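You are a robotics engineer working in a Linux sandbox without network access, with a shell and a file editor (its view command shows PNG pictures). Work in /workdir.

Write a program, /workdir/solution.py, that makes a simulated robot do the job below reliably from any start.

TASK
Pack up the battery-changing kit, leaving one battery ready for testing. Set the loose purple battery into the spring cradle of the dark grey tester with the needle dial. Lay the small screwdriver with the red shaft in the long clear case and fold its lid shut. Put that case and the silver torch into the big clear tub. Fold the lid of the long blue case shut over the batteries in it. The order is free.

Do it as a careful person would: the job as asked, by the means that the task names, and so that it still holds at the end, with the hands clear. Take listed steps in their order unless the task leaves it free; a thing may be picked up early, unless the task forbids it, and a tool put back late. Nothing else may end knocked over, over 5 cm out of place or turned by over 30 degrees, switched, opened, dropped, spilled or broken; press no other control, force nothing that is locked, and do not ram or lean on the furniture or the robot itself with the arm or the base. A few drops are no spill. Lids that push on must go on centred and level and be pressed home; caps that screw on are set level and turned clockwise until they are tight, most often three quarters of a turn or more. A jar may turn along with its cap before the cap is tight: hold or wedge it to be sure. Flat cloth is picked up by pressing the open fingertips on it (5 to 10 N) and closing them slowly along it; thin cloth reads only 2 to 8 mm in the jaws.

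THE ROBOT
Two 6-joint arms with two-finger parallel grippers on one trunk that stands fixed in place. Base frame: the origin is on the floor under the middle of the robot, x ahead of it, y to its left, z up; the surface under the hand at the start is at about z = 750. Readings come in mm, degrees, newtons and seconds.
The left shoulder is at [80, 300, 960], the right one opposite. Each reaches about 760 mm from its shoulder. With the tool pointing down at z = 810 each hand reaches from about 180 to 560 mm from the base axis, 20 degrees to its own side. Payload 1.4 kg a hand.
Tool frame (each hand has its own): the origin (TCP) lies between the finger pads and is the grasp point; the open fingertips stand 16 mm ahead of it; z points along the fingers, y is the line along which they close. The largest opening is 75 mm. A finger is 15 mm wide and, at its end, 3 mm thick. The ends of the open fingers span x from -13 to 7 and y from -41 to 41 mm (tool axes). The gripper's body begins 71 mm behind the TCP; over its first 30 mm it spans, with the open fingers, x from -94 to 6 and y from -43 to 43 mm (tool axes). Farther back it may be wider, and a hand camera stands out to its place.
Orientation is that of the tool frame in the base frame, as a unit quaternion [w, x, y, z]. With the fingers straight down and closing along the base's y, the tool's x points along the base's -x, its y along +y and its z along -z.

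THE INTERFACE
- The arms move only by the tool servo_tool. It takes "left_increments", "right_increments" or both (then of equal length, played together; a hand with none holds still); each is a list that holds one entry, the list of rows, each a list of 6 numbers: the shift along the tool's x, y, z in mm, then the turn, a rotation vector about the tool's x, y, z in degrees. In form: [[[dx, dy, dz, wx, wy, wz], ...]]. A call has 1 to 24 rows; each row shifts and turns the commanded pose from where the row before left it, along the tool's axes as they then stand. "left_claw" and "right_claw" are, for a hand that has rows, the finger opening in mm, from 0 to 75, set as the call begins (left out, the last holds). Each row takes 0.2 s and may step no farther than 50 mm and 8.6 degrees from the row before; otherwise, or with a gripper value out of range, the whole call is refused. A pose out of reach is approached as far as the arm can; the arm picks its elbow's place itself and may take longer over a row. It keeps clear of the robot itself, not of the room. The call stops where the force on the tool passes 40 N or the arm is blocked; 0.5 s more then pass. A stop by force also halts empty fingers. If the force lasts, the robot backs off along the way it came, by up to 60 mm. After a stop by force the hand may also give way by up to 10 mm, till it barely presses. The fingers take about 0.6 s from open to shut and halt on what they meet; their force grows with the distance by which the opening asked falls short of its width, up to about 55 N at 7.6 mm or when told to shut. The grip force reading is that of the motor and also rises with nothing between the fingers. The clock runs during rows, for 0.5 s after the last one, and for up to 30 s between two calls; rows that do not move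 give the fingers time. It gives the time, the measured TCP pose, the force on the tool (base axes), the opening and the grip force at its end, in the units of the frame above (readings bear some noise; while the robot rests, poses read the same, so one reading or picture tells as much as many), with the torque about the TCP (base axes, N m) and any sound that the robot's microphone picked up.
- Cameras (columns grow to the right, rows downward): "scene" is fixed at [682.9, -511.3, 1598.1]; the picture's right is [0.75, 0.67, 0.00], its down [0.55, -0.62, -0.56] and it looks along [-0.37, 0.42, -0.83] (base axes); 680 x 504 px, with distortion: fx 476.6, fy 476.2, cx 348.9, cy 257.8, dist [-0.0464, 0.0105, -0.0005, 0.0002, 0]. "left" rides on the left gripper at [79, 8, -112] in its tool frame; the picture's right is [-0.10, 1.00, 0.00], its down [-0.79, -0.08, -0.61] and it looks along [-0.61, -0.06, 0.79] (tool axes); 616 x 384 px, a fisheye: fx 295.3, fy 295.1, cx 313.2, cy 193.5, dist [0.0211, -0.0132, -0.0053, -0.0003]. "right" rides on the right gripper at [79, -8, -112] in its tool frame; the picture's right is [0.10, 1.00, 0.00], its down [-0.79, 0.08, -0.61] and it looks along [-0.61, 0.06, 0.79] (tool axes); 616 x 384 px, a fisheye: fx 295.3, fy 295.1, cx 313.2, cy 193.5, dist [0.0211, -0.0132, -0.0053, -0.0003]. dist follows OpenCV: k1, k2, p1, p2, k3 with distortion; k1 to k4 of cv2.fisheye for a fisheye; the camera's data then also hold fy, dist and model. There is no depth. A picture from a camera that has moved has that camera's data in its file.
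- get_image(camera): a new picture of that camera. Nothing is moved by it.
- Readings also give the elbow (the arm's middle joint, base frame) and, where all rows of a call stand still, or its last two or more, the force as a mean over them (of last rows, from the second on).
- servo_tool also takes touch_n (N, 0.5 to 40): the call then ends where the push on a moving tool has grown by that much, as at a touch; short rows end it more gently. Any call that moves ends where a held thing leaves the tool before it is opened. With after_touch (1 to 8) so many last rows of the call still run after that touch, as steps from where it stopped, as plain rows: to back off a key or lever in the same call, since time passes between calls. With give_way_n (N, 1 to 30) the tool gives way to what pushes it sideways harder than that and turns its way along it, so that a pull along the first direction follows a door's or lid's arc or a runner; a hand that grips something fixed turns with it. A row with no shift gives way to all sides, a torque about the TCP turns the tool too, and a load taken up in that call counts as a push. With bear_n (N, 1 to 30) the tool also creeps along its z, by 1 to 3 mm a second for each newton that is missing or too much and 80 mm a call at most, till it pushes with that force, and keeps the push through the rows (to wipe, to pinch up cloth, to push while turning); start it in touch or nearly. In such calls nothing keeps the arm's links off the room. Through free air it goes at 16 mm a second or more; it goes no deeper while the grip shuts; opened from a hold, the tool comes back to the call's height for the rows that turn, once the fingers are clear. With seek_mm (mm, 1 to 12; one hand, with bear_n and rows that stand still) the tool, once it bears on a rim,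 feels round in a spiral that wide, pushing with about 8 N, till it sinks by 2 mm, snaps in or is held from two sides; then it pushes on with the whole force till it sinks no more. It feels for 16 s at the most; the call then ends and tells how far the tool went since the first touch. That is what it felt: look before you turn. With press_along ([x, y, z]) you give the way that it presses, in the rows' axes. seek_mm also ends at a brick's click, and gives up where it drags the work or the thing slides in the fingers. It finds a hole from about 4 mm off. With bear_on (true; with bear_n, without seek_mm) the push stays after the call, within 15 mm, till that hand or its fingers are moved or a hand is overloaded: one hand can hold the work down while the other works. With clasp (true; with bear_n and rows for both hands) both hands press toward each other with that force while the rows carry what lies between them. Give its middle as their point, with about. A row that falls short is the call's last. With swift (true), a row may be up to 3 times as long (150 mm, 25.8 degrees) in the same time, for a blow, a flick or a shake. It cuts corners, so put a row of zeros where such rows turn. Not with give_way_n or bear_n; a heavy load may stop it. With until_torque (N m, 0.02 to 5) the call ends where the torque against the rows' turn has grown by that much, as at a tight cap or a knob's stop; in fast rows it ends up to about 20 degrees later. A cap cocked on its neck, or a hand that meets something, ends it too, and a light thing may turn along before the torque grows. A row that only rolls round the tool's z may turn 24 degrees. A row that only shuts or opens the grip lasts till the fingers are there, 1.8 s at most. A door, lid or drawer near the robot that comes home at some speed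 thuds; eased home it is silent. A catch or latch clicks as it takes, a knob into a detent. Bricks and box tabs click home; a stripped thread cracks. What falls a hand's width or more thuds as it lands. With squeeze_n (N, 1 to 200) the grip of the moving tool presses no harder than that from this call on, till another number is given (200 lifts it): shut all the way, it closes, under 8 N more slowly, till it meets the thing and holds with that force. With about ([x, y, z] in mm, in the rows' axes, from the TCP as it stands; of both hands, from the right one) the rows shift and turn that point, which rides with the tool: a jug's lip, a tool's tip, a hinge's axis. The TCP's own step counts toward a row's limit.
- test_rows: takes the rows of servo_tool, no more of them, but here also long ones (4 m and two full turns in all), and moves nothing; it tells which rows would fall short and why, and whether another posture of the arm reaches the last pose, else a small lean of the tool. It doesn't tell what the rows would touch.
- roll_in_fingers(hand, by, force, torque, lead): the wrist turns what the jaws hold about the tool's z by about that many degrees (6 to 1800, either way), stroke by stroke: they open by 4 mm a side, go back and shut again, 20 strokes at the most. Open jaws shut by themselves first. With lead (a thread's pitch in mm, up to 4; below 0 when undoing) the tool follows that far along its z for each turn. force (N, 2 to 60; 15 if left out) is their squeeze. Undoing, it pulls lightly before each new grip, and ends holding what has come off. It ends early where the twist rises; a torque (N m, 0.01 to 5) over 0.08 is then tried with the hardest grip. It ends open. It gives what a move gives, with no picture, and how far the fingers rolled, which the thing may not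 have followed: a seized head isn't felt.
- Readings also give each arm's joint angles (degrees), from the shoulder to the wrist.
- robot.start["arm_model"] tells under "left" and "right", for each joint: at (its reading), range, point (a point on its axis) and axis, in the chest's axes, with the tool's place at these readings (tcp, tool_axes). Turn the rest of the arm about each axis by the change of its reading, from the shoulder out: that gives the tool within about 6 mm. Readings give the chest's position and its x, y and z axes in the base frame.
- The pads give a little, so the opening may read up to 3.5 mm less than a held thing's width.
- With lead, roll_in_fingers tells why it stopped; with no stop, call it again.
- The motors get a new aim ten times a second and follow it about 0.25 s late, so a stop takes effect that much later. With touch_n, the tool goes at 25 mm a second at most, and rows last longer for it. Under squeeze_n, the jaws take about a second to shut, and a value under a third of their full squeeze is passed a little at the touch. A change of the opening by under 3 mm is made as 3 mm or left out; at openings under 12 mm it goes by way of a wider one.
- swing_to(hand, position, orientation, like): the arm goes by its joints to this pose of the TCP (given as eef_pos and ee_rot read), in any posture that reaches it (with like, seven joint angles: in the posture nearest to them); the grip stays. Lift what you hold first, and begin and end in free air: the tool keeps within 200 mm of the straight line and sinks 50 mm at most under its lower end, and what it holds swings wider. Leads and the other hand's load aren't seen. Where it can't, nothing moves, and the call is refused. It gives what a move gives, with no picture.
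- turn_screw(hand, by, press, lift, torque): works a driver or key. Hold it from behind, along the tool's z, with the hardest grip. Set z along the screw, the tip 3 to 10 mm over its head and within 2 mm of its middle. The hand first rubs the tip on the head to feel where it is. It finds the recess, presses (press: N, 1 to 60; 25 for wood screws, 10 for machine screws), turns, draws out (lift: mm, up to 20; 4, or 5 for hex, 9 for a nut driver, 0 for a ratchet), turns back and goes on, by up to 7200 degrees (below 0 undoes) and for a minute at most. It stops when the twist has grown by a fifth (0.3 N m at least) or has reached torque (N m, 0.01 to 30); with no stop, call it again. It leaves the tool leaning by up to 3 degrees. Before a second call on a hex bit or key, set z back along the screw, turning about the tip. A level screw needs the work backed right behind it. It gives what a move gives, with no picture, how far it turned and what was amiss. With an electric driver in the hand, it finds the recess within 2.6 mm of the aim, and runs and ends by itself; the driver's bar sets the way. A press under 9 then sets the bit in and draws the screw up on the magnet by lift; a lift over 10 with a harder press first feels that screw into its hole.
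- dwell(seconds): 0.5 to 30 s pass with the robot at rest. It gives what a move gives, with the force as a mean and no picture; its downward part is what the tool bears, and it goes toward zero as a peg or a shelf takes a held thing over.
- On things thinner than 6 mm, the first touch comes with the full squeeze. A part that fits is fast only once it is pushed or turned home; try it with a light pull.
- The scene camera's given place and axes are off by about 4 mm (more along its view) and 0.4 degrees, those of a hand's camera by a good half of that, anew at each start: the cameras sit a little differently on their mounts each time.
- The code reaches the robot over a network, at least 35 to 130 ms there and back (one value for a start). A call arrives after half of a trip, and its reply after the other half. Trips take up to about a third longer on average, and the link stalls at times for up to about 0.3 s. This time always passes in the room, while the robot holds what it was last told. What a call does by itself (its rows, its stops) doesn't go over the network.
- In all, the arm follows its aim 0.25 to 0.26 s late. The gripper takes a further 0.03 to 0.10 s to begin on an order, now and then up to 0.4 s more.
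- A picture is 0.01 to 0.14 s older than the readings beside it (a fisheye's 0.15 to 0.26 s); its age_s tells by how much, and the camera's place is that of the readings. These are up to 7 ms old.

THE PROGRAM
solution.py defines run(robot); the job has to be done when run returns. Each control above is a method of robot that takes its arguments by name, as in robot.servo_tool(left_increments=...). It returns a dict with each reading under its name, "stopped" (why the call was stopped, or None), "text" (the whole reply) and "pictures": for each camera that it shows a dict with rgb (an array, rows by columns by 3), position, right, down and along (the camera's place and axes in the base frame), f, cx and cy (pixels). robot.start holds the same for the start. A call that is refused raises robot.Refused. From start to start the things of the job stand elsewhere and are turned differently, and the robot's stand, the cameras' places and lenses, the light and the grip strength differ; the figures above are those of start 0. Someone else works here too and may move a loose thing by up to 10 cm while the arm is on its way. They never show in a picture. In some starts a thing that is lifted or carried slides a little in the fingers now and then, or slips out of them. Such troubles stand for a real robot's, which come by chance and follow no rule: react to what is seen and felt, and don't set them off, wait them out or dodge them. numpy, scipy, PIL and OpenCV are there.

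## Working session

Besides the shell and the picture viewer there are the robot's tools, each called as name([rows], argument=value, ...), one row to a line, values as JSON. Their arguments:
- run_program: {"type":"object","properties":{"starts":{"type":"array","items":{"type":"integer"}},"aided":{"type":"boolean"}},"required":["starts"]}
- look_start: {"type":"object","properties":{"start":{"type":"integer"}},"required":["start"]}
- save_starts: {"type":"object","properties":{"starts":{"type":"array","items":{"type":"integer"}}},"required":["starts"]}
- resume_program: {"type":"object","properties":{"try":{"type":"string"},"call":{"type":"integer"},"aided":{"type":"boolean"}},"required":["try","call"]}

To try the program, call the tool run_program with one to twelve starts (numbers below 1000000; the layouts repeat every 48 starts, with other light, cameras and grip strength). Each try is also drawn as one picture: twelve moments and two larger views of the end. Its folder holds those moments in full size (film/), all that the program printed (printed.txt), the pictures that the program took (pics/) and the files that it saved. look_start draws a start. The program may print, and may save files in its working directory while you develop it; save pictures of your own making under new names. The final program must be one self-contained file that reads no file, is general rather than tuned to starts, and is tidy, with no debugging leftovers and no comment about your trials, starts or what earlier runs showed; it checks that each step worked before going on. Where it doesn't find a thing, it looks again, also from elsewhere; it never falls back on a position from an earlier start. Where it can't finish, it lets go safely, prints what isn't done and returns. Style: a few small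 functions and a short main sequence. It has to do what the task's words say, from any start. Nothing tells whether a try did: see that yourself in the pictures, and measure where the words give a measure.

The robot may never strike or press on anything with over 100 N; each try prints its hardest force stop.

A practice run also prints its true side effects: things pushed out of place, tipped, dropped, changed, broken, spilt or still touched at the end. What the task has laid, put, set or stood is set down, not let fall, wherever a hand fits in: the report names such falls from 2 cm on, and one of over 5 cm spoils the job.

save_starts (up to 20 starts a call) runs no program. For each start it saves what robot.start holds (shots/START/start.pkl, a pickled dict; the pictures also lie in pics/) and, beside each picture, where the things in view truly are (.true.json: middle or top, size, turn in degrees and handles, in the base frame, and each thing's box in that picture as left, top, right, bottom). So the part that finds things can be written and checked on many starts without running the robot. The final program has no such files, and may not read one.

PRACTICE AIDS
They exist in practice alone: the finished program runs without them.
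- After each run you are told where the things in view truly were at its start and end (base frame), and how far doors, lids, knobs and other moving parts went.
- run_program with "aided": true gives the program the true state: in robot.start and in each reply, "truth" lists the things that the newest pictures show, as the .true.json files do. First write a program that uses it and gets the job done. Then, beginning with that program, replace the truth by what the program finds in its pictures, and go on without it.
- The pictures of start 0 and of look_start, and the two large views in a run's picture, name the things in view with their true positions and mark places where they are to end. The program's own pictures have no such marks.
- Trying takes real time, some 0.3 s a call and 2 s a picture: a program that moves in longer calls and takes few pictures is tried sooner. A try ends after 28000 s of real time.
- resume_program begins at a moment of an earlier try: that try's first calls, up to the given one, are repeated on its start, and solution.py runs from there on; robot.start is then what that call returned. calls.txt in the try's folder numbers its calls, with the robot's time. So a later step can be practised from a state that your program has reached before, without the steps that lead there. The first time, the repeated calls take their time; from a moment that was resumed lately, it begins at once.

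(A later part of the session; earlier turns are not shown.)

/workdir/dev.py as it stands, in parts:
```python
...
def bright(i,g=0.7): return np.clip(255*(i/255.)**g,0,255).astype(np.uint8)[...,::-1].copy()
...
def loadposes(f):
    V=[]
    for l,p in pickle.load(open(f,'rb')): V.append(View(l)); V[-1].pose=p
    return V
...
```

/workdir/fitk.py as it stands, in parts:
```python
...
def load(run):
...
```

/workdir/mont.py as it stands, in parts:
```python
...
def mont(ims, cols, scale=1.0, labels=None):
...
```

View /workdir/v/m.png

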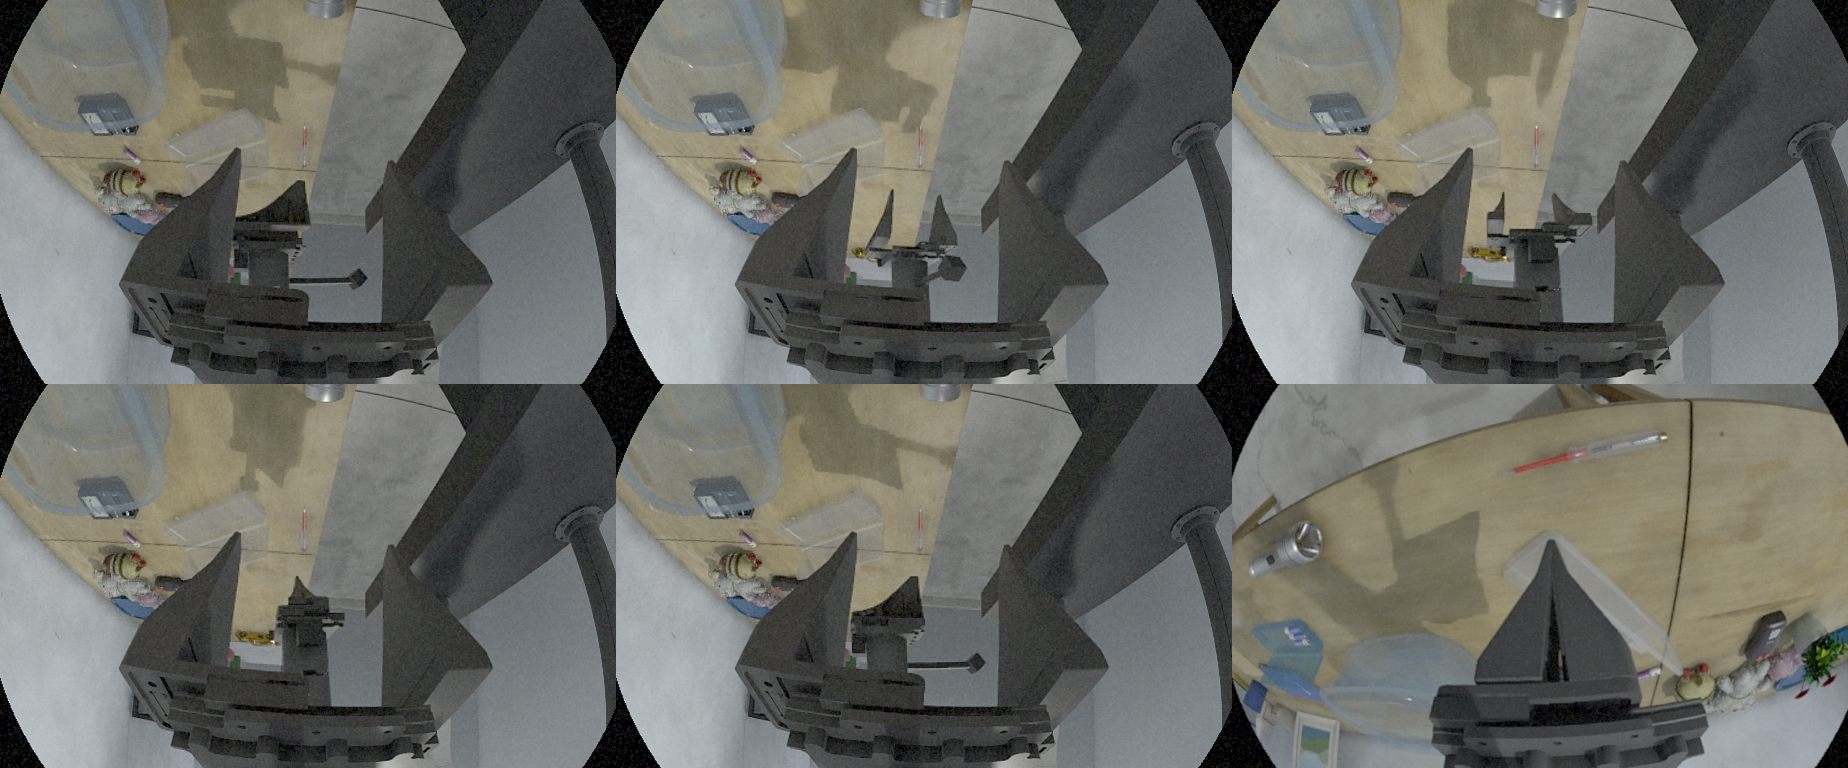

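```bash
cd /workdir; ls; ls src runs; cat src/a_geometry.py src/b_chain.py
```

```text
ba.py
boxcal.py
dev.py
ex1.py
ex2.py
ex3.py
ex4.py
ex_base.py
fit2.py
fitk.py
geo.py
kin.py
mont.py
o1.txt
o2.txt
orth.py
p006.pkl
pics
reba.py
runs
shots
solution.py
src
start0
t1.py
t2.py
t3.py
t4.py
t5.py
t6.py
tr.py
v
runs:
004_start1
005_start0
005_start12
005_start7
006_start15
007_start20

src:
a_geometry.py
b_chain.py
c_views.py
"""Packs up the battery-changing kit and leaves one battery in the tester.

Lengths are in mm, angles in degrees, poses are 4 x 4 matrices in the base frame.
"""
import itertools

import cv2
import numpy as np
from scipy import sparse
from scipy.optimize import least_squares, minimize
from scipy.spatial.transform import Rotation

TABLE = 750.0
X, Y, Z = np.eye(3)
inv, norm = np.linalg.inv, np.linalg.norm


class Trouble(Exception):
    """A step did not work out; the message says how."""


# ---------------------------------------------------------------- geometry

def turn(vector):
    """The pose that turns by a rotation vector."""
    result = np.eye(4)
    result[:3, :3] = cv2.Rodrigues(np.radians(np.asarray(vector, float)))[0]
    return result


def shift(vector):
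    result = np.eye(4)
    result[:3, 3] = vector
    return result


def step_pose(step):
    return shift(step[:3]) @ turn(step[3:])


def angles(pose):
    """The rotation vector of a pose."""
    return np.degrees(Rotation.from_matrix(pose[:3, :3]).as_rotvec())


def difference(pose, other):
    """The shift and the turn, along the base's axes, that lead from other to pose."""
    return np.r_[pose[:3, 3] - other[:3, 3], angles(pose[:3, :3] @ other[:3, :3].T)]


def nudged(pose, change):
    """The pose after a shift and a turn along the base's axes; undoes difference."""
    result = turn(change[3:]) @ pose
    result[:3, 3] = pose[:3, 3] + change[:3]
    return result


def frame(axes, origin):
    u, _, v = np.linalg.svd(np.array(axes, float).T)
    result = shift(origin)
    result[:3, :3] = u @ v
    return result


def apply(pose, points):
    return np.asarray(points) @ pose[:3, :3].T + pose[:3, 3]


def flat_pose(x, y, yaw):
    """The pose of a thing that lies on the table."""
    return shift([x, y, TABLE]) @ turn(yaw * Z)


def heading(vector):
    return np.degrees(np.arctan2(vector[1], vector[0]))


def lattice(xs, ys, zs):
    return np.stack(np.meshgrid(xs, ys, zs, indexing="ij"), -1).reshape(-1, 3).astype(float)


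def between(start, end, pace, turn_pace=6.0):
    """Poses on the straight line from start to end, the last one being end."""
    change = difference(end, start)
    count = int(np.ceil(max(norm(change[:3]) / pace, norm(change[3:]) / turn_pace, 1)))
    return [nudged(start, change * (i + 1) / count) for i in range(count)]


# ---------------------------------------------------------------- the arm's model

class Chain:
    """One arm's kinematics, as read from the motors and as it truly stands.

    errors holds the joints' zero errors (6), the camera's shift and turn on its mount (6)
    and the shift and lean of the arm's foot (6).
    """
    ERROR_SPREAD = np.array([1, 1, 1, 3, 2, 2, 3, 3, 3, 0.3, 0.3, 0.3, 10, 10, 6, 0.5, 1, 0.1])
    SAG = np.array([0, 0.04, 0.13, 0.55, 0.8, 0])       # degrees for each N m
    MASSES = np.array([0, 1.3, 1.0, 0.35, 0.35, 0.7])   # kg, of the link after each joint
    PLAY = np.array([0.1, 0.04, 0, 0, 0.05, 0.04])      # degrees that a link trails its motor

    def __init__(self, start, side):
        model = start["arm_model"][side]
        chest = frame(start["chest axes"], start["chest position"])
        self.used = [i for i, axis in enumerate(model["axis"]) if np.any(axis)]
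        self.home = np.array(model["at"])[self.used]
        self.limits = np.array(model["range"])[self.used]
        self.points = apply(chest, np.array(model["point"])[self.used])
        self.axes = np.array(model["axis"])[self.used] @ chest[:3, :3].T
        self.axes /= norm(self.axes, axis=1, keepdims=True)
        self.tool = chest @ frame(model["tool_axes"], model["tcp"])
        self.mount = inv(self.tool) @ camera_pose(start["pictures"][side])
        self.errors = np.zeros(18)

    def forward(self, joints):
        """The tool's pose and each joint's point and axis."""
        pose, points, axes = np.eye(4), [], []
        for point, axis, angle in zip(self.points, self.axes, joints - self.home):
            points.append(pose[:3, :3] @ point + pose[:3, 3])
            axes.append(pose[:3, :3] @ axis)
            link = turn(axis * angle)
            link[:3, 3] = point - link[:3, :3] @ point
            pose = pose @ link
        return pose @ self.tool, np.array(points), np.array(axes)

    def inverse(self, pose, seed):
        """The joint angles nearest to seed that give the pose, and how far they miss it."""
        joints, weight = np.array(seed, float), np.array([1, 1, 1, 200, 200, 200])
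        for _ in range(30):
            now, points, axes = self.forward(joints)
            turn_left = cv2.Rodrigues(pose[:3, :3] @ now[:3, :3].T)[0].ravel()
            miss = np.r_[pose[:3, 3] - now[:3, 3], turn_left] * weight
            if norm(miss) < 0.02:
                break
            slope = np.vstack([np.cross(axes, now[:3, 3] - points).T, axes.T]) * weight[:, None]
            step = np.degrees(np.linalg.solve(slope.T @ slope + 9 * np.eye(6), slope.T @ miss))
            joints = np.clip(joints + step / max(1, abs(step).max() / 25), *self.limits.T)
        return joints, norm(miss)

    def sag(self, joints):
        """How far each joint gives under the arm's own weight."""
        tool, points, axes = self.forward(joints)
        centres = np.array([points[0], points[1:3].mean(0), points[2:4].mean(0), points[3],
                            points[4], apply(tool, [-43, 0, -90])])
        moments = [self.MASSES[i:] @ (centres[i:] - points[i]) for i in range(6)]
        return self.SAG * np.sum(np.cross(moments, -0.00981 * Z) * axes, 1)

    def lean(self, errors):
        return shift(self.points[0]) @ step_pose(errors[12:]) @ shift(-self.points[0])

    def true_pose(self, links, errors):
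        """The tool's true pose; links are the motors' angles with sag and play added."""
        return self.lean(errors) @ self.forward(links + errors[:6])[0]

    def true_camera(self, links, errors):
        return self.true_pose(links, errors) @ self.mount @ step_pose(errors[6:12])

    def motors_for(self, pose, seed):
        """The motors' angles that truly give the pose, or None where it is out of reach."""
        links, miss = self.inverse(inv(self.lean(self.errors)) @ pose, seed)
        motors = links - self.errors[:6] - self.sag(links)
        spare = np.minimum(motors - self.limits[:, 0], self.limits[:, 1] - motors)
        return motors if miss < 0.2 and spare.min() > 2 and motors[2] > 30 else None
```

```bash
cd /workdir; cat src/c_views.py dev.py; cat ex_base.py; cat kin.py; cat tr.py mont.py
```

```text
# ---------------------------------------------------------------- pictures

def camera_pose(picture):
    return frame([picture["right"], picture["down"], picture["along"]], picture["position"])


def sample(image, pixels, border=0):
    """The image's values at an array of pixels of any shape."""
    flat = pixels.reshape(-1, 2).astype(np.float32)
    padded = np.pad(flat, ((0, -len(flat) % 1024), (0, 0))).reshape(-1, 1024, 2)
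    values = cv2.remap(image, padded, None, cv2.INTER_LINEAR, borderValue=(border,) * 4)
    return values.reshape(-1, *image.shape[2:])[:len(flat)].reshape(pixels.shape[:-1] + image.shape[2:])


def blur(image, sigma):
    return cv2.GaussianBlur(image, (0, 0), sigma)


class View:
    """A picture with the best estimate of where it was taken from."""

    def __init__(self, picture, chain=None, links=None):
        self.lens, self.chain, self.links = picture, chain, links
        self.pose = self.given = camera_pose(picture)
        self.own_error = np.zeros(6)
        self.rgb = np.asarray(picture["rgb"], np.float32)
        self.grain = None
        self.measure_tints()

    def measure_tints(self):
        """Colours as log ratios relative to the table's wood, which cancels the colour cast."""
        logs = np.log(blur(self.rgb, 1.0) + 3)
        red, blue = logs[..., 0] - logs[..., 1], logs[..., 2] - logs[..., 1]
        wood = (blue < -0.25) & (red > -0.1) & (logs[..., 1] > 3)
        self.red, self.blue = red - np.median(red[wood]), blue - np.median(blue[wood])
        self.light = logs[..., 1] - np.median(logs[..., 1][wood])

    def project(self, points):
        x, y, z = np.moveaxis(apply(inv(self.pose), points), -1, 0)
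        k, radius = self.lens["dist"], np.hypot(x, y) + 1e-9
        if self.lens.get("model") == "fisheye":
            angle = np.arctan2(radius, z).clip(0, 1.5)
            scale = angle * np.polyval([k[3], k[2], k[1], k[0], 1], angle ** 2) / radius
            u, v = x * scale, y * scale
        else:
            x, y = x / np.maximum(z, radius / 2), y / np.maximum(z, radius / 2)
            square = x * x + y * y
            scale = np.polyval([k[4], k[1], k[0], 1], square)
            u = x * scale + 2 * k[2] * x * y + k[3] * (square + 2 * x * x)
            v = y * scale + 2 * k[3] * x * y + k[2] * (square + 2 * y * y)
        return np.stack([self.lens["f"] * u + self.lens["cx"], self.lens["fy"] * v + self.lens["cy"]], -1)


# ---------------------------------------------------------------- calibration on the table's grain

CELL = 1.5
TABLE_CELLS = lattice(np.arange(160, 900, CELL), np.arange(-800, 800, CELL), [TABLE]).reshape(-1, 1067, 3)


def map_grain(view):
    """Lays the wood's fine pattern out on the table's plane, leaving out things and shadows' edges."""
    grey = np.log(view.rgb.mean(2) + 8)
    smooth = blur(grey, 2.0)
    edge = np.hypot(cv2.Sobel(smooth, -1, 1, 0), cv2.Sobel(smooth, -1, 0, 1)) / 8 > EDGE
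    wood = (abs(blur(view.red, 1.5)) < 0.16) & (abs(blur(view.blue, 1.5) + 0.18) < 0.3) & (view.light > -1.3)
    wood = cv2.erode((wood & ~edge).astype(np.float32), np.ones((5, 5)))
    pixels, offsets = view.project(TABLE_CELLS), TABLE_CELLS - view.pose[:3, 3]
    steep = norm(offsets[..., :2], axis=-1) < 2 * (view.pose[2, 3] - TABLE)
    mask = ((sample(wood, pixels) > 0.9) & steep).astype(np.float32)
    values = sample(grey, pixels) * mask
    fine, coarse = (blur(values, s / CELL) / (blur(mask, s / CELL) + 1e-4) for s in (1.3, 6))
    view.grain = np.tanh((fine - coarse) / 0.025) * mask, cv2.blur(mask, (41, 41)), view.pose


def peak_offset(before, peak, after):
    return (after - before) / (2 * (2 * peak - before - after) + 1e-9)


def match_grain(one, other, reach, half=20):
    """Pairs of rays, each in its camera's axes, that meet the same patch of the table."""
    (first, first_cover, first_pose), (second, second_cover, second_pose) = one.grain, other.grain
    cells = int(reach / CELL)
    rim, pairs = half + cells, []
    shared = (first_cover > 0.65) & (second_cover > 0.5)
    for i, j in np.argwhere(shared[rim:-rim:half, rim:-rim:half]) * half + rim:
        scores = cv2.matchTemplate(second[i - rim:i + rim + 1, j - rim:j + rim + 1],
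                                   first[i - half:i + half + 1, j - half:j + half + 1], cv2.TM_CCORR_NORMED)
        _, best, _, (col, row) = cv2.minMaxLoc(scores)
        if best > 0.35 and 0 < row < 2 * cells and 0 < col < 2 * cells:
            moved = [row - cells + peak_offset(*scores[row - 1:row + 2, col]),
                     col - cells + peak_offset(*scores[row, col - 1:col + 2]), 0]
            pairs.append([apply(inv(first_pose), TABLE_CELLS[i, j]),
                          apply(inv(second_pose), TABLE_CELLS[i, j] + CELL * np.array(moved))])
    return np.reshape(pairs, (-1, 2, 3))


def meet_table(poses, rays):
    """Where rays meet the table, and how that moves with a shift and a turn of their camera."""
    along = np.einsum("nij,nj->ni", poses[:, :3, :3], rays)
    along *= ((TABLE - poses[:, 2, 3]) / along[:, 2])[:, None]
    by_shift = np.concatenate([np.tile(np.eye(2), (len(rays), 1, 1)), -along[:, :2, None] / along[:, 2:, None]], 2)
    by_turn = np.radians(np.cross(along[:, None], by_shift))
    return (poses[:, :3, 3] + along)[:, :2], np.concatenate([by_shift, by_turn], 2)


class Calibration:
    """Finds the arms' errors and the cameras' true poses that make all pictures agree on the table."""
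    OWN_SPREAD = {"scene": np.array([5, 5, 5, 0.4, 0.4, 0.4]), "hand": np.array([0.5, 0.5, 0.5, 0.1, 0.1, 0.1])}

    def __init__(self, chains):
        self.chains, self.views, self.matches = chains, [], {}

    def place(self, view):
        base = view.chain.true_camera(view.links, view.chain.errors) if view.chain else view.given
        view.pose = nudged(base, view.own_error)

    def begin(self, views):
        self.views = list(views)
        for reach in (54, 24, 9):
            for view in self.views:
                self.place(view)
                map_grain(view)
            self.matches = {(i, j): match_grain(views[i], views[j], reach)
                            for i, j in itertools.combinations(range(len(views)), 2)}
            self.solve(np.geomspace(reach / 2, max(1, reach / 15), 8))

    def add(self, view):
        self.place(view)
        map_grain(view)
        overlaps = [np.sum((view.grain[1] > 0.65) & (old.grain[1] > 0.5)) for old in self.views]
        for j in np.argsort(overlaps)[-6:]:
            self.matches[len(self.views), j] = match_grain(view, self.views[j], 9)
        self.views.append(view)
        self.solve([3, 1.5, 1])

    def pose_slopes(self):
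        """How each view's pose changes with the unknowns: the arms' errors, then each view's own."""
        count = len(self.views)
        slopes = np.hstack([np.zeros((6 * count, 36)), np.eye(6 * count)])
        for i, view in enumerate(self.views):
            if view.chain:
                chain, column = view.chain, 18 * self.chains.index(view.chain)
                poses = [chain.true_camera(view.links, chain.errors + e) for e in 0.01 * np.eye(19, 18)]
                slopes[6 * i:6 * i + 6, column:column + 18] = np.transpose(
                    [difference(pose, poses[-1]) / 0.01 for pose in poses[:-1]])
        return slopes

    def solve(self, tolerances):
        rays = np.concatenate(list(self.matches.values()))
        owners = np.repeat(list(self.matches), [len(m) for m in self.matches.values()], 0)
        columns = np.broadcast_to(6 * owners[:, None, :, None] + np.arange(6), (len(rays), 2, 2, 6)).ravel()
        spreads = np.concatenate([chain.ERROR_SPREAD for chain in self.chains] +
                                 [self.OWN_SPREAD["hand" if view.chain else "scene"] for view in self.views])
        slopes = self.pose_slopes()
        for tolerance in tolerances:
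            poses = np.array([view.pose for view in self.views])
            (a, by_a), (b, by_b) = (meet_table(poses[owners[:, k]], rays[:, k]) for k in (0, 1))
            weight = 1 / (1 + np.sum((a - b) ** 2, 1) / tolerance ** 2) / max(tolerance / 2, 1)
            entries = np.stack([by_a, -by_b], 2) * weight[:, None, None, None]
            jacobian = sparse.csr_matrix((entries.ravel(), (np.arange(2 * len(rays)).repeat(12), columns)),
                                         (2 * len(rays), len(slopes)))
            state = np.concatenate([c.errors for c in self.chains] + [v.own_error for v in self.views])
            normal = slopes.T @ (jacobian.T @ jacobian).toarray() @ slopes + np.diag(spreads ** -2.0)
            pull = slopes.T @ (jacobian.T @ ((a - b) * weight[:, None]).ravel()) + state / spreads ** 2
            state -= np.linalg.solve(normal, pull)
            for chain, errors in zip(self.chains, state[:36].reshape(2, 18)):
                chain.errors = errors
            for view, error in zip(self.views, state[36:].reshape(-1, 6)):
                view.own_error = error
                self.place(view)
        self.misses, self.normal = norm(a - b, axis=1), normal


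EDGE = 0.025
import glob,pickle,time,sys,json
for f in sorted(glob.glob('/workdir/src/[a-y]_*.py')): exec(compile(open(f).read(),f,'exec'))
from mont import mont
np.set_printoptions(precision=2,suppress=True,linewidth=200)
def bright(i,g=0.7): return np.clip(255*(i/255.)**g,0,255).astype(np.uint8)[...,::-1].copy()
def old_views(run):
    st,sc,log=pickle.load(open(run+'/log.pkl','rb'))
    ch={h:Chain(st,h) for h in ('left','right')}; V=[View(sc['pictures']['scene'])]
    for h,r,p,c in log:
        k=ch[h]; q,_=k.inverse(camera_pose(p)@inv(k.mount),np.array(r[h+'_joint angles'])[k.used]); qc,_=k.inverse(c,q)
        V.append(View(p,k,q+k.sag(q)-k.PLAY*np.tanh((qc-q)/0.1))); V[-1].q=q; V[-1].lag=qc-q
    return st,list(ch.values()),V
import geo
from tr import truth,start
def onplane(v,uv,z): return geo.onplane(v.lens,v.pose,uv,z)
def button(v,c):
    uv=v.project(np.array(c,float)); H,W=v.red.shape
    if not(10<uv[0]<W-10 and 10<uv[1]<H-10): return None
    m=((v.blue<-0.45)&(v.light>-0.5)).astype(np.uint8); n,l,s,ce=cv2.connectedComponentsWithStats(m)
    ok=[i for i in range(1,n) if s[i,4]>6 and norm(onplane(v,ce[i],c[2])-c)<40]
    if not ok: return None
    i=max(ok,key=lambda i:-v.blue[l==i].min())
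    return (onplane(v,ce[i],c[2]-1)-c)[:2]
def calibrated(run):
    st,ch,V=old_views(run); C=Calibration(ch); C.begin(V); return st,ch,V,C
def plane(v,F,xs,ys,z,img=None):
    P=apply(F,lattice(xs,ys,[z])).reshape(len(xs),len(ys),3)
    return sample(v.rgb if img is None else img,v.project(P))
def loadposes(f):
    V=[]
    for l,p in pickle.load(open(f,'rb')): V.append(View(l)); V[-1].pose=p
    return V
def gridded(img,xs,ys,every=5,k=1,lab=10):
    img=np.ascontiguousarray(img); o=img.copy()
    for i,x in enumerate(xs):
        if abs(x/every-round(x/every))<1e-4:
            cv2.line(o,(0,i*k),(o.shape[1],i*k),(0,255,0),1)
            if round(x)%lab==0: cv2.putText(img,'%d'%round(x),(0,i*k+4),0,0.4,(0,255,255),1); cv2.putText(o,'%d'%round(x),(0,i*k+4),0,0.4,(0,255,255),1)
    for j,y in enumerate(ys):
        if abs(y/every-round(y/every))<1e-4:
            cv2.line(o,(j*k,0),(j*k,o.shape[0]),(0,255,0),1)
            if round(y)%lab==0: cv2.putText(img,'%d'%round(y),(j*k-8,10),0,0.4,(0,255,255),1); cv2.putText(o,'%d'%round(y),(j*k-8,10),0,0.4,(0,255,255),1)
    return cv2.addWeighted(img,0.85,o,0.15,0)
def tomo(V,F,axis,along,us,zs,ch=lambda v:np.log(v.rgb.mean(2)+5)):
    acc=0;cnt=0
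    for v in V:
        P=lattice(us,along,zs).reshape(len(us),len(along),len(zs),3) if axis=='y' else lattice(along,us,zs).reshape(len(along),len(us),len(zs),3).transpose(1,0,2,3)
        g=sample(ch(v),v.project(apply(F,P)),np.nan); g=np.nanmedian(g,1).astype(np.float32)
        gz,gu=np.gradient(g.T); e=np.hypot(gu,gz)/abs(us[1]-us[0]); ok=np.isfinite(e); acc=acc+np.sqrt(np.nan_to_num(e)); cnt=cnt+ok
    a=acc/np.maximum(cnt,1); return cv2.cvtColor(np.clip((a-np.percentile(a,5))/(a.max()-np.percentile(a,5))*255,0,255).astype(np.uint8),cv2.COLOR_GRAY2BGR)
import pickle
class Arm:
    def __init__(s,robot,h):
        s.robot=robot; s.h=h; s.r=robot.start; s.k=Kin(robot.start,h); s.cmd=tool_T(robot.start,h)
    @property
    def T(s): return tool_T(s.r,s.h)
    @property
    def q(s): return np.array(s.r[s.h+'_joint angles'])[s.k.keep]
    def rows(s,rows,claw=None,**kw):
        a={s.h+'_increments':[[list(map(float,r)) for r in rows]]}
        if claw is not None: a[s.h+'_claw']=claw
        s.r=s.robot.servo_tool(**a,**kw)
        for r in rows: s.cmd=s.cmd@T_(Rv(r[3:]),r[:3])
        return s.r
    def go(s,T,step=40,turn=8,claw=None,rest=0,**kw):
        D=inv(s.cmd)@T; w=rv(D); n=int(max(1,np.ceil(np.linalg.norm(D[:3,3])/step),np.ceil(np.linalg.norm(w)/turn)))
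        rows=[np.r_[Rv(w*i/n).T@D[:3,3]/n,w/n] for i in range(n)]+[np.zeros(6)]*rest
        for i in range(0,len(rows),24):
            s.rows(rows[i:i+24],claw,**kw)
            if s.r['stopped']: print('STOP',s.r['stopped']); break
        return s.r
    def show(s,tag=''):
        print(tag,'t',s.r['t'],'err',s.T[:3,3]-s.cmd[:3,3],rv(s.T[:3,:3]@s.cmd[:3,:3].T),'q',s.q,'F',s.r[s.h+'_contact_force'],'gap',s.r[s.h+'_finger_gap'],s.r[s.h+'_gripper_force'])
def thing(tr,n,k='centre'):
    return [t for t in tr if t['name']==n and k in t][0]
def go_joint(A,T,claw=None,rest=2):
    q0,_=A.k.ik(A.cmd,A.q); q1,e=A.k.ik(T,q0,80)
    n=1
    while True:
        P=[A.cmd]+[A.k.fk(q0+(q1-q0)*i/n) for i in range(1,n)]+[T]
        rows=[np.r_[D[:3,3],rv(D)] for D in (inv(a)@b for a,b in zip(P,P[1:]))]
        if max(np.linalg.norm(r[:3]) for r in rows)<45 and max(np.linalg.norm(r[3:]) for r in rows)<8.4: break
        n+=1
    rows+=[np.zeros(6)]*rest
    for i in range(0,len(rows),24):
        A.rows(rows[i:i+24],claw)
        if A.r['stopped']: print('STOP',A.r['stopped']); break
def strip(r):
    return {k:v for k,v in r.items() if k not in('text',)}
class Kin:
    def __init__(s, start, hand):
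        m=start['arm_model'][hand]; keep=[i for i,a in enumerate(m['axis']) if np.any(a)]
        s.keep=keep
        C=T_(np.array(start['chest axes']).T,start['chest position'])
        s.at=np.array(m['at'])[keep]; s.range=np.array(m['range'])[keep]
        s.pt=np.array(m['point'])[keep]@C[:3,:3].T+C[:3,3]; s.ax=np.array(m['axis'])[keep]@C[:3,:3].T
        s.ax/=np.linalg.norm(s.ax,axis=1,keepdims=True)
        U,_,V=np.linalg.svd(np.array(m['tool_axes']).T)
        s.T0=C@T_(U@V,m['tcp'])
    def fk(s,q,jac=False):
        T=np.eye(4); P=[];A=[]
        for p,a,d in zip(s.pt,s.ax,np.radians(q-s.at)):
            P.append(T[:3,:3]@p+T[:3,3]);A.append(T[:3,:3]@a)
            R=cv2.Rodrigues(a*d)[0]; T=T@T_(R,p-R@p)
        T=T@s.T0
        if not jac: return T
        P=np.array(P);A=np.array(A)
        return T,np.vstack([np.cross(A,T[:3,3]-P).T,A.T]),P
    def ik(s,T,q0,n=40):
        q=np.array(q0,float); W=np.array([1,1,1,200,200,200.])
        for _ in range(n):
            F,J,_=s.fk(q,True)
            e=np.r_[T[:3,3]-F[:3,3],cv2.Rodrigues(T[:3,:3]@F[:3,:3].T)[0].ravel()]*W
            if np.linalg.norm(e)<0.05: break
            J=J*W[:,None]; dq=np.degrees(np.linalg.solve(J.T@J+25*np.eye(6),J.T@e))
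            q=np.clip(q+dq/max(1,np.abs(dq).max()/20),s.range[:,0],s.range[:,1])
        return q,np.linalg.norm(e)
def down(yaw,tilt=0,towards=0):
    """tool pointing down, yaw 0 = start; tilt leans the fingers toward azimuth 'towards'"""
    a=np.radians(towards)
    return Rv(tilt*np.array([np.sin(a),-np.cos(a),0]))@Rv([0,0,yaw])@np.diag([-1.,1,-1])
import json, pickle, numpy as np
def truth(s):
    out={}
    for c in ('scene','left','right'):
        for t in json.load(open(f'shots/{s}/pics/000_{c}.true.json'))['things']:
            n=t['name']
            if n=='clear case' and 'top' in t: n='clear case in'
            if n=='new battery':
                out.setdefault('nb',{})[tuple(t['centre'])]=t; continue
            out[n]=t
    return out
def start(s): return pickle.load(open(f'shots/{s}/start.pkl','rb'))
import sys, cv2, numpy as np
def mont(ims, cols, scale=1.0, labels=None):
    h=max(i.shape[0] for i in ims); w=max(i.shape[1] for i in ims)
    rows=(len(ims)+cols-1)//cols
    out=np.zeros((rows*h,cols*w,3),np.uint8)
    for k,i in enumerate(ims):
        i=i.copy()
        if labels: cv2.putText(i,str(labels[k]),(5,20),0,0.6,(0,255,255),1,cv2.LINE_AA)
        out[(k//cols)*h:(k//cols)*h+i.shape[0],(k%cols)*w:(k%cols)*w+i.shape[1]]=i
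    if scale!=1: out=cv2.resize(out,None,fx=scale,fy=scale,interpolation=cv2.INTER_AREA if scale<1 else cv2.INTER_CUBIC)
    return out
```

View /workdir/start0/pics/000_scene.png

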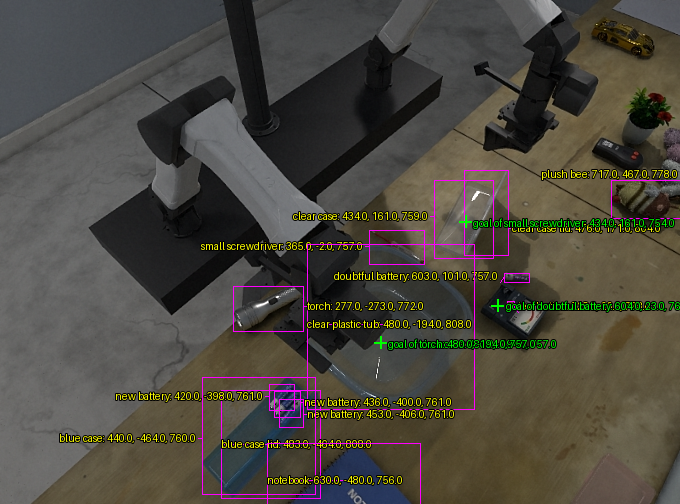

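```bash
cd /workdir; python -c "
import json
d=json.load(open('shots/0/pics/000_scene.true.json'))
for k,v in d.items():
    if k!='things': print(k,v)
for t in d['things']: print(t)
"; cat ex4.py; ls runs/007_start20 runs/007_start20/*; ls v | tail -50
```

```text
time_s 0.0
{'name': 'doubtful battery', 'centre': [603.0, 101.0, 757.0], 'size': [50.0, 14.0, 14.0], 'yaw': -147.0, 'tilt': 0, 'foot_top_z': [750.0, 764.0], 'box': [504, 273, 529, 282]}
{'name': 'tester cradle', 'top': [604.0, 23.0, 760.0], 'size': [52.0, 16.0], 'yaw': -90.0}
{'name': 'small screwdriver', 'centre': [365.0, -2.0, 757.0], 'size': [140.0, 14.0, 14.0], 'yaw': -176.0, 'tilt': 0, 'foot_top_z': [750.0, 764.0], 'box': [369, 230, 424, 264]}
{'name': 'clear case', 'top': [434.0, 161.0, 754.0], 'size': [204.0, 60.0], 'yaw': -77.0}
{'name': 'clear case lid', 'centre': [476.0, 171.0, 804.0], 'handles': [[476.0, 171.0, 841.0]], 'moves': 'turns', 'axis': [-0.23, 0.97, 0.0], 'pivot': [468.0, 169.0, 769.0], 'now': 95.0, 'shut_open': [0.0, 95.0], 'box': [464, 170, 508, 255]}
{'name': 'clear case', 'centre': [434.0, 161.0, 759.0], 'size': [212.0, 68.0, 19.0], 'yaw': -77.0, 'tilt': 0, 'foot_top_z': [750.0, 769.0], 'box': [434, 180, 493, 258]}
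{'name': 'clear plastic tub', 'centre': [480.0, -194.0, 808.0], 'size': [269.0, 279.0, 116.0], 'yaw': -90.0, 'tilt': 0, 'foot_top_z': [750.0, 866.0], 'box': [307, 244, 474, 409]}
{'name': 'torch', 'centre': [277.0, -273.0, 772.0], 'size': [167.0, 44.0, 44.0], 'yaw': -105.0, 'tilt': 0, 'foot_top_z': [750.0, 794.0], 'handles': [[282.0, -250.0, 768.0]], 'box': [233, 286, 303, 331]}
{'name': 'blue case lid', 'centre': [483.0, -464.0, 808.0], 'handles': [[480.0, -464.0, 849.0]], 'moves': 'turns', 'axis': [0.0, 1.0, 0.0], 'pivot': [478.0, -464.0, 770.0], 'now': 90.0, 'shut_open': [0.0, 95.0], 'box': [221, 390, 320, 498]}
{'name': 'new battery', 'centre': [420.0, -398.0, 761.0], 'size': [50.0, 14.0, 14.0], 'yaw': -88.0, 'tilt': 7, 'foot_top_z': [753.0, 769.0], 'box': [269, 384, 294, 410]}
{'name': 'new battery', 'centre': [436.0, -400.0, 761.0], 'size': [50.0, 14.0, 14.0], 'yaw': -91.0, 'tilt': 7, 'foot_top_z': [753.0, 769.0], 'box': [274, 391, 300, 417]}
{'name': 'new battery', 'centre': [453.0, -406.0, 761.0], 'size': [50.0, 14.0, 14.0], 'yaw': 94.0, 'tilt': 7, 'foot_top_z': [753.0, 769.0], 'box': [279, 399, 303, 427]}
{'name': 'blue case', 'centre': [440.0, -464.0, 760.0], 'size': [200.0, 74.0, 20.0], 'yaw': -90.0, 'tilt': 0, 'foot_top_z': [750.0, 770.0], 'box': [202, 377, 315, 494]}
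{'name': 'notebook', 'centre': [630.0, -480.0, 756.0], 'size': [155.0, 210.0, 13.0], 'yaw': -6.0, 'tilt': 0, 'foot_top_z': [750.0, 763.0], 'box': [267, 443, 420, 523]}
{'name': 'test button', 'centre': [628.0, 26.0, 773.0], 'handles': [[628.0, 26.0, 777.0]], 'moves': 'slides', 'axis': [0.0, 0.0, -1.0], 'now': -0.0, 'shut_open': [0.0, 3.0], 'box': [507, 301, 514, 308]}
{'name': 'plush bee', 'centre': [717.0, 467.0, 778.0], 'corners': [[773.0, 486.0, 777.0], [662.0, 489.0, 759.0], [665.0, 440.0, 761.0], [756.0, 443.0, 775.0]], 'top_z': 814.0, 'box': [611, 180, 687, 218]}
def run(robot):
    L=Arm(robot,'left'); R=Arm(robot,'right'); log=[]
    def rec(tag): log.append((tag,L.cmd.copy(),L.T,L.q,L.r['left_contact_force']))
    rng=np.random.default_rng(1)
    T=T_(down(-80,25,0),[620,300,900]); go_joint(L,T); rec('go')
    for d in [[0,0,-1]]*8+[[0,0,1]]*14+[[0,1,0]]*6+[[0,-1,0]]*8+[[1,0,0]]*6+[[-1,0,0]]*6+[[0,0,0]]*2+[[0,0,.01]]*4:
        L.go(T_(np.eye(3),d)@L.cmd); rec(str(d))
    for k in range(3):
        T=T_(down(-80,25,0),np.array([620,300,900])+rng.normal(size=3)*15); L.go(T,step=8); rec('target')
        for i in range(6):
            e=T[:3,3]-L.T[:3,3]; L.go(T_(np.eye(3),e*0.8)@L.cmd,step=np.linalg.norm(e)/3+1e-3); log.append(('fix',T,L.T,L.q,L.r['left_contact_force']))
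    pickle.dump(log,open('log.pkl','wb'))
    glog=[]
    go_joint(L,T_(down(0),[400,330,930]))
    R.go(T_(np.eye(3),[0,0,50])@R.cmd)
    go_joint(R,T_(down(90,30,90),[330,-60,1010]))
    for yaw,claw in ((0,75),(80,75),(-90,75),(-90,0),(0,0)):
        go_joint(L,T_(down(yaw),[330,230,880]),claw=claw,rest=5)
        r=robot.get_image(camera='right'); r2=robot.get_image(camera='left') if claw==0 and yaw==0 else None; glog.append((strip(L.r),r['pictures']['right'],r2))
    pickle.dump(glog,open('glog.pkl','wb'))
runs/007_start20/calls.txt
runs/007_start20/film.png
runs/007_start20/glog.pkl
runs/007_start20/log.pkl
runs/007_start20/printed.txt
runs/007_start20/solution.py

runs/007_start20:
calls.txt
film
film.png
glog.pkl
log.pkl
pics
printed.txt
solution.py

runs/007_start20/film:
00_0s.png
01_11s.png
02_17s.png
03_27s.png
04_38s.png
05_44s.png
06_55s.png
07_61s.png
08_73s.png
09_84s.png
10_93s.png
11_101s.png

runs/007_start20/pics:
000_left.json
000_left.png
000_right.json
000_right.png
000_scene.json
000_scene.png
096_right.json
096_right.png
098_right.json
098_right.png
102_right.json
102_right.png
104_right.json
104_right.png
107_right.json
107_right.png
108_left.json
108_left.png
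m.png
m2.png
```

```bash
cd /workdir; cat > t7.py <<'E'
from dev import *
V=loadposes('p006.pkl')
print(len(V))
for i,v in enumerate(V): print(i,v.pose[:3,3],v.pose[:3,2])
cv2.imwrite('v/a1.png',mont([bright(V[i].rgb) for i in (15,16,17,18,19,20)],2,1.2,[15,16,17,18,19,20]))
cv2.imwrite('v/a2.png',mont([bright(V[i].rgb) for i in (21,22,23,24,25,26)],2,1.2,[21,22,23,24,25,26]))
cv2.imwrite('v/a3.png',mont([bright(V[i].rgb) for i in (27,28,29,12,13,14)],2,1.2,[27,28,29,12,13,14]))
E
python t7.py
```

```text
30
0 [ 824.79 -548.24 1515.94] [-0.5   0.49 -0.72]
1 [ 411.78  120.74 1013.68] [ 0.71 -0.04 -0.71]
2 [483.42  80.37 883.2 ] [ 0.9  -0.04 -0.43]
3 [524.89 133.69 924.18] [ 0.28 -0.64 -0.71]
4 [518.95 145.54 863.74] [ 0.15 -0.86 -0.49]
5 [533.24 126.82 919.77] [ 0.01 -0.56 -0.83]
6 [536.13 158.67 909.09] [ 0.26 -0.61 -0.74]
7 [497.97 142.03 918.64] [ 0.08 -0.6  -0.79]
8 [491.01  36.   903.76] [ 0.63  0.43 -0.65]
9 [511.95  26.06 909.63] [ 0.26  0.6  -0.76]
10 [519.31  12.62 879.51] [ 0.22  0.85 -0.47]
11 [533.23  -4.32 904.76] [ 0.33  0.61 -0.72]
12 [494.02 304.   954.61] [ 0.82 -0.05 -0.57]
13 [553.72 356.47 975.55] [ 0.18 -0.63 -0.75]
14 [549.74 248.22 986.13] [ 0.24  0.57 -0.79]
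15 [251.16 111.23 985.56] [ 0.57 -0.02 -0.82]
16 [293.9  161.43 987.3 ] [ 0.05 -0.59 -0.81]
17 [292.55  56.82 989.85] [ 0.1   0.59 -0.8 ]
18 [367.54 166.88 991.1 ] [ 0.58 -0.04 -0.81]
19 [412.71 221.55 985.75] [ 0.04 -0.6  -0.8 ]
20 [407.86 116.17 990.8 ] [ 0.1   0.57 -0.81]
21 [ 467.28  104.48 1011.83] [ 0.15 -0.75 -0.65]
22 [302.94 -55.48 973.47] [ 0.68 -0.57 -0.46]
23 [ 349.72 -104.65 1015.52] [ 0.64  0.19 -0.75]
24 [ 341.6  -417.65 1007.51] [ 0.58  0.04 -0.81]
25 [ 374.45 -367.53  999.98] [ 0.22 -0.54 -0.81]
26 [ 391.36 -468.1  1001.83] [-0.08  0.6  -0.8 ]
27 [ 191.78 -213.44 1005.32] [ 0.59  0.02 -0.81]
28 [ 220.47 -163.28  998.46] [ 0.24 -0.58 -0.78]
29 [ 243.13 -262.5  1007.3 ] [-0.06  0.57 -0.82]
```

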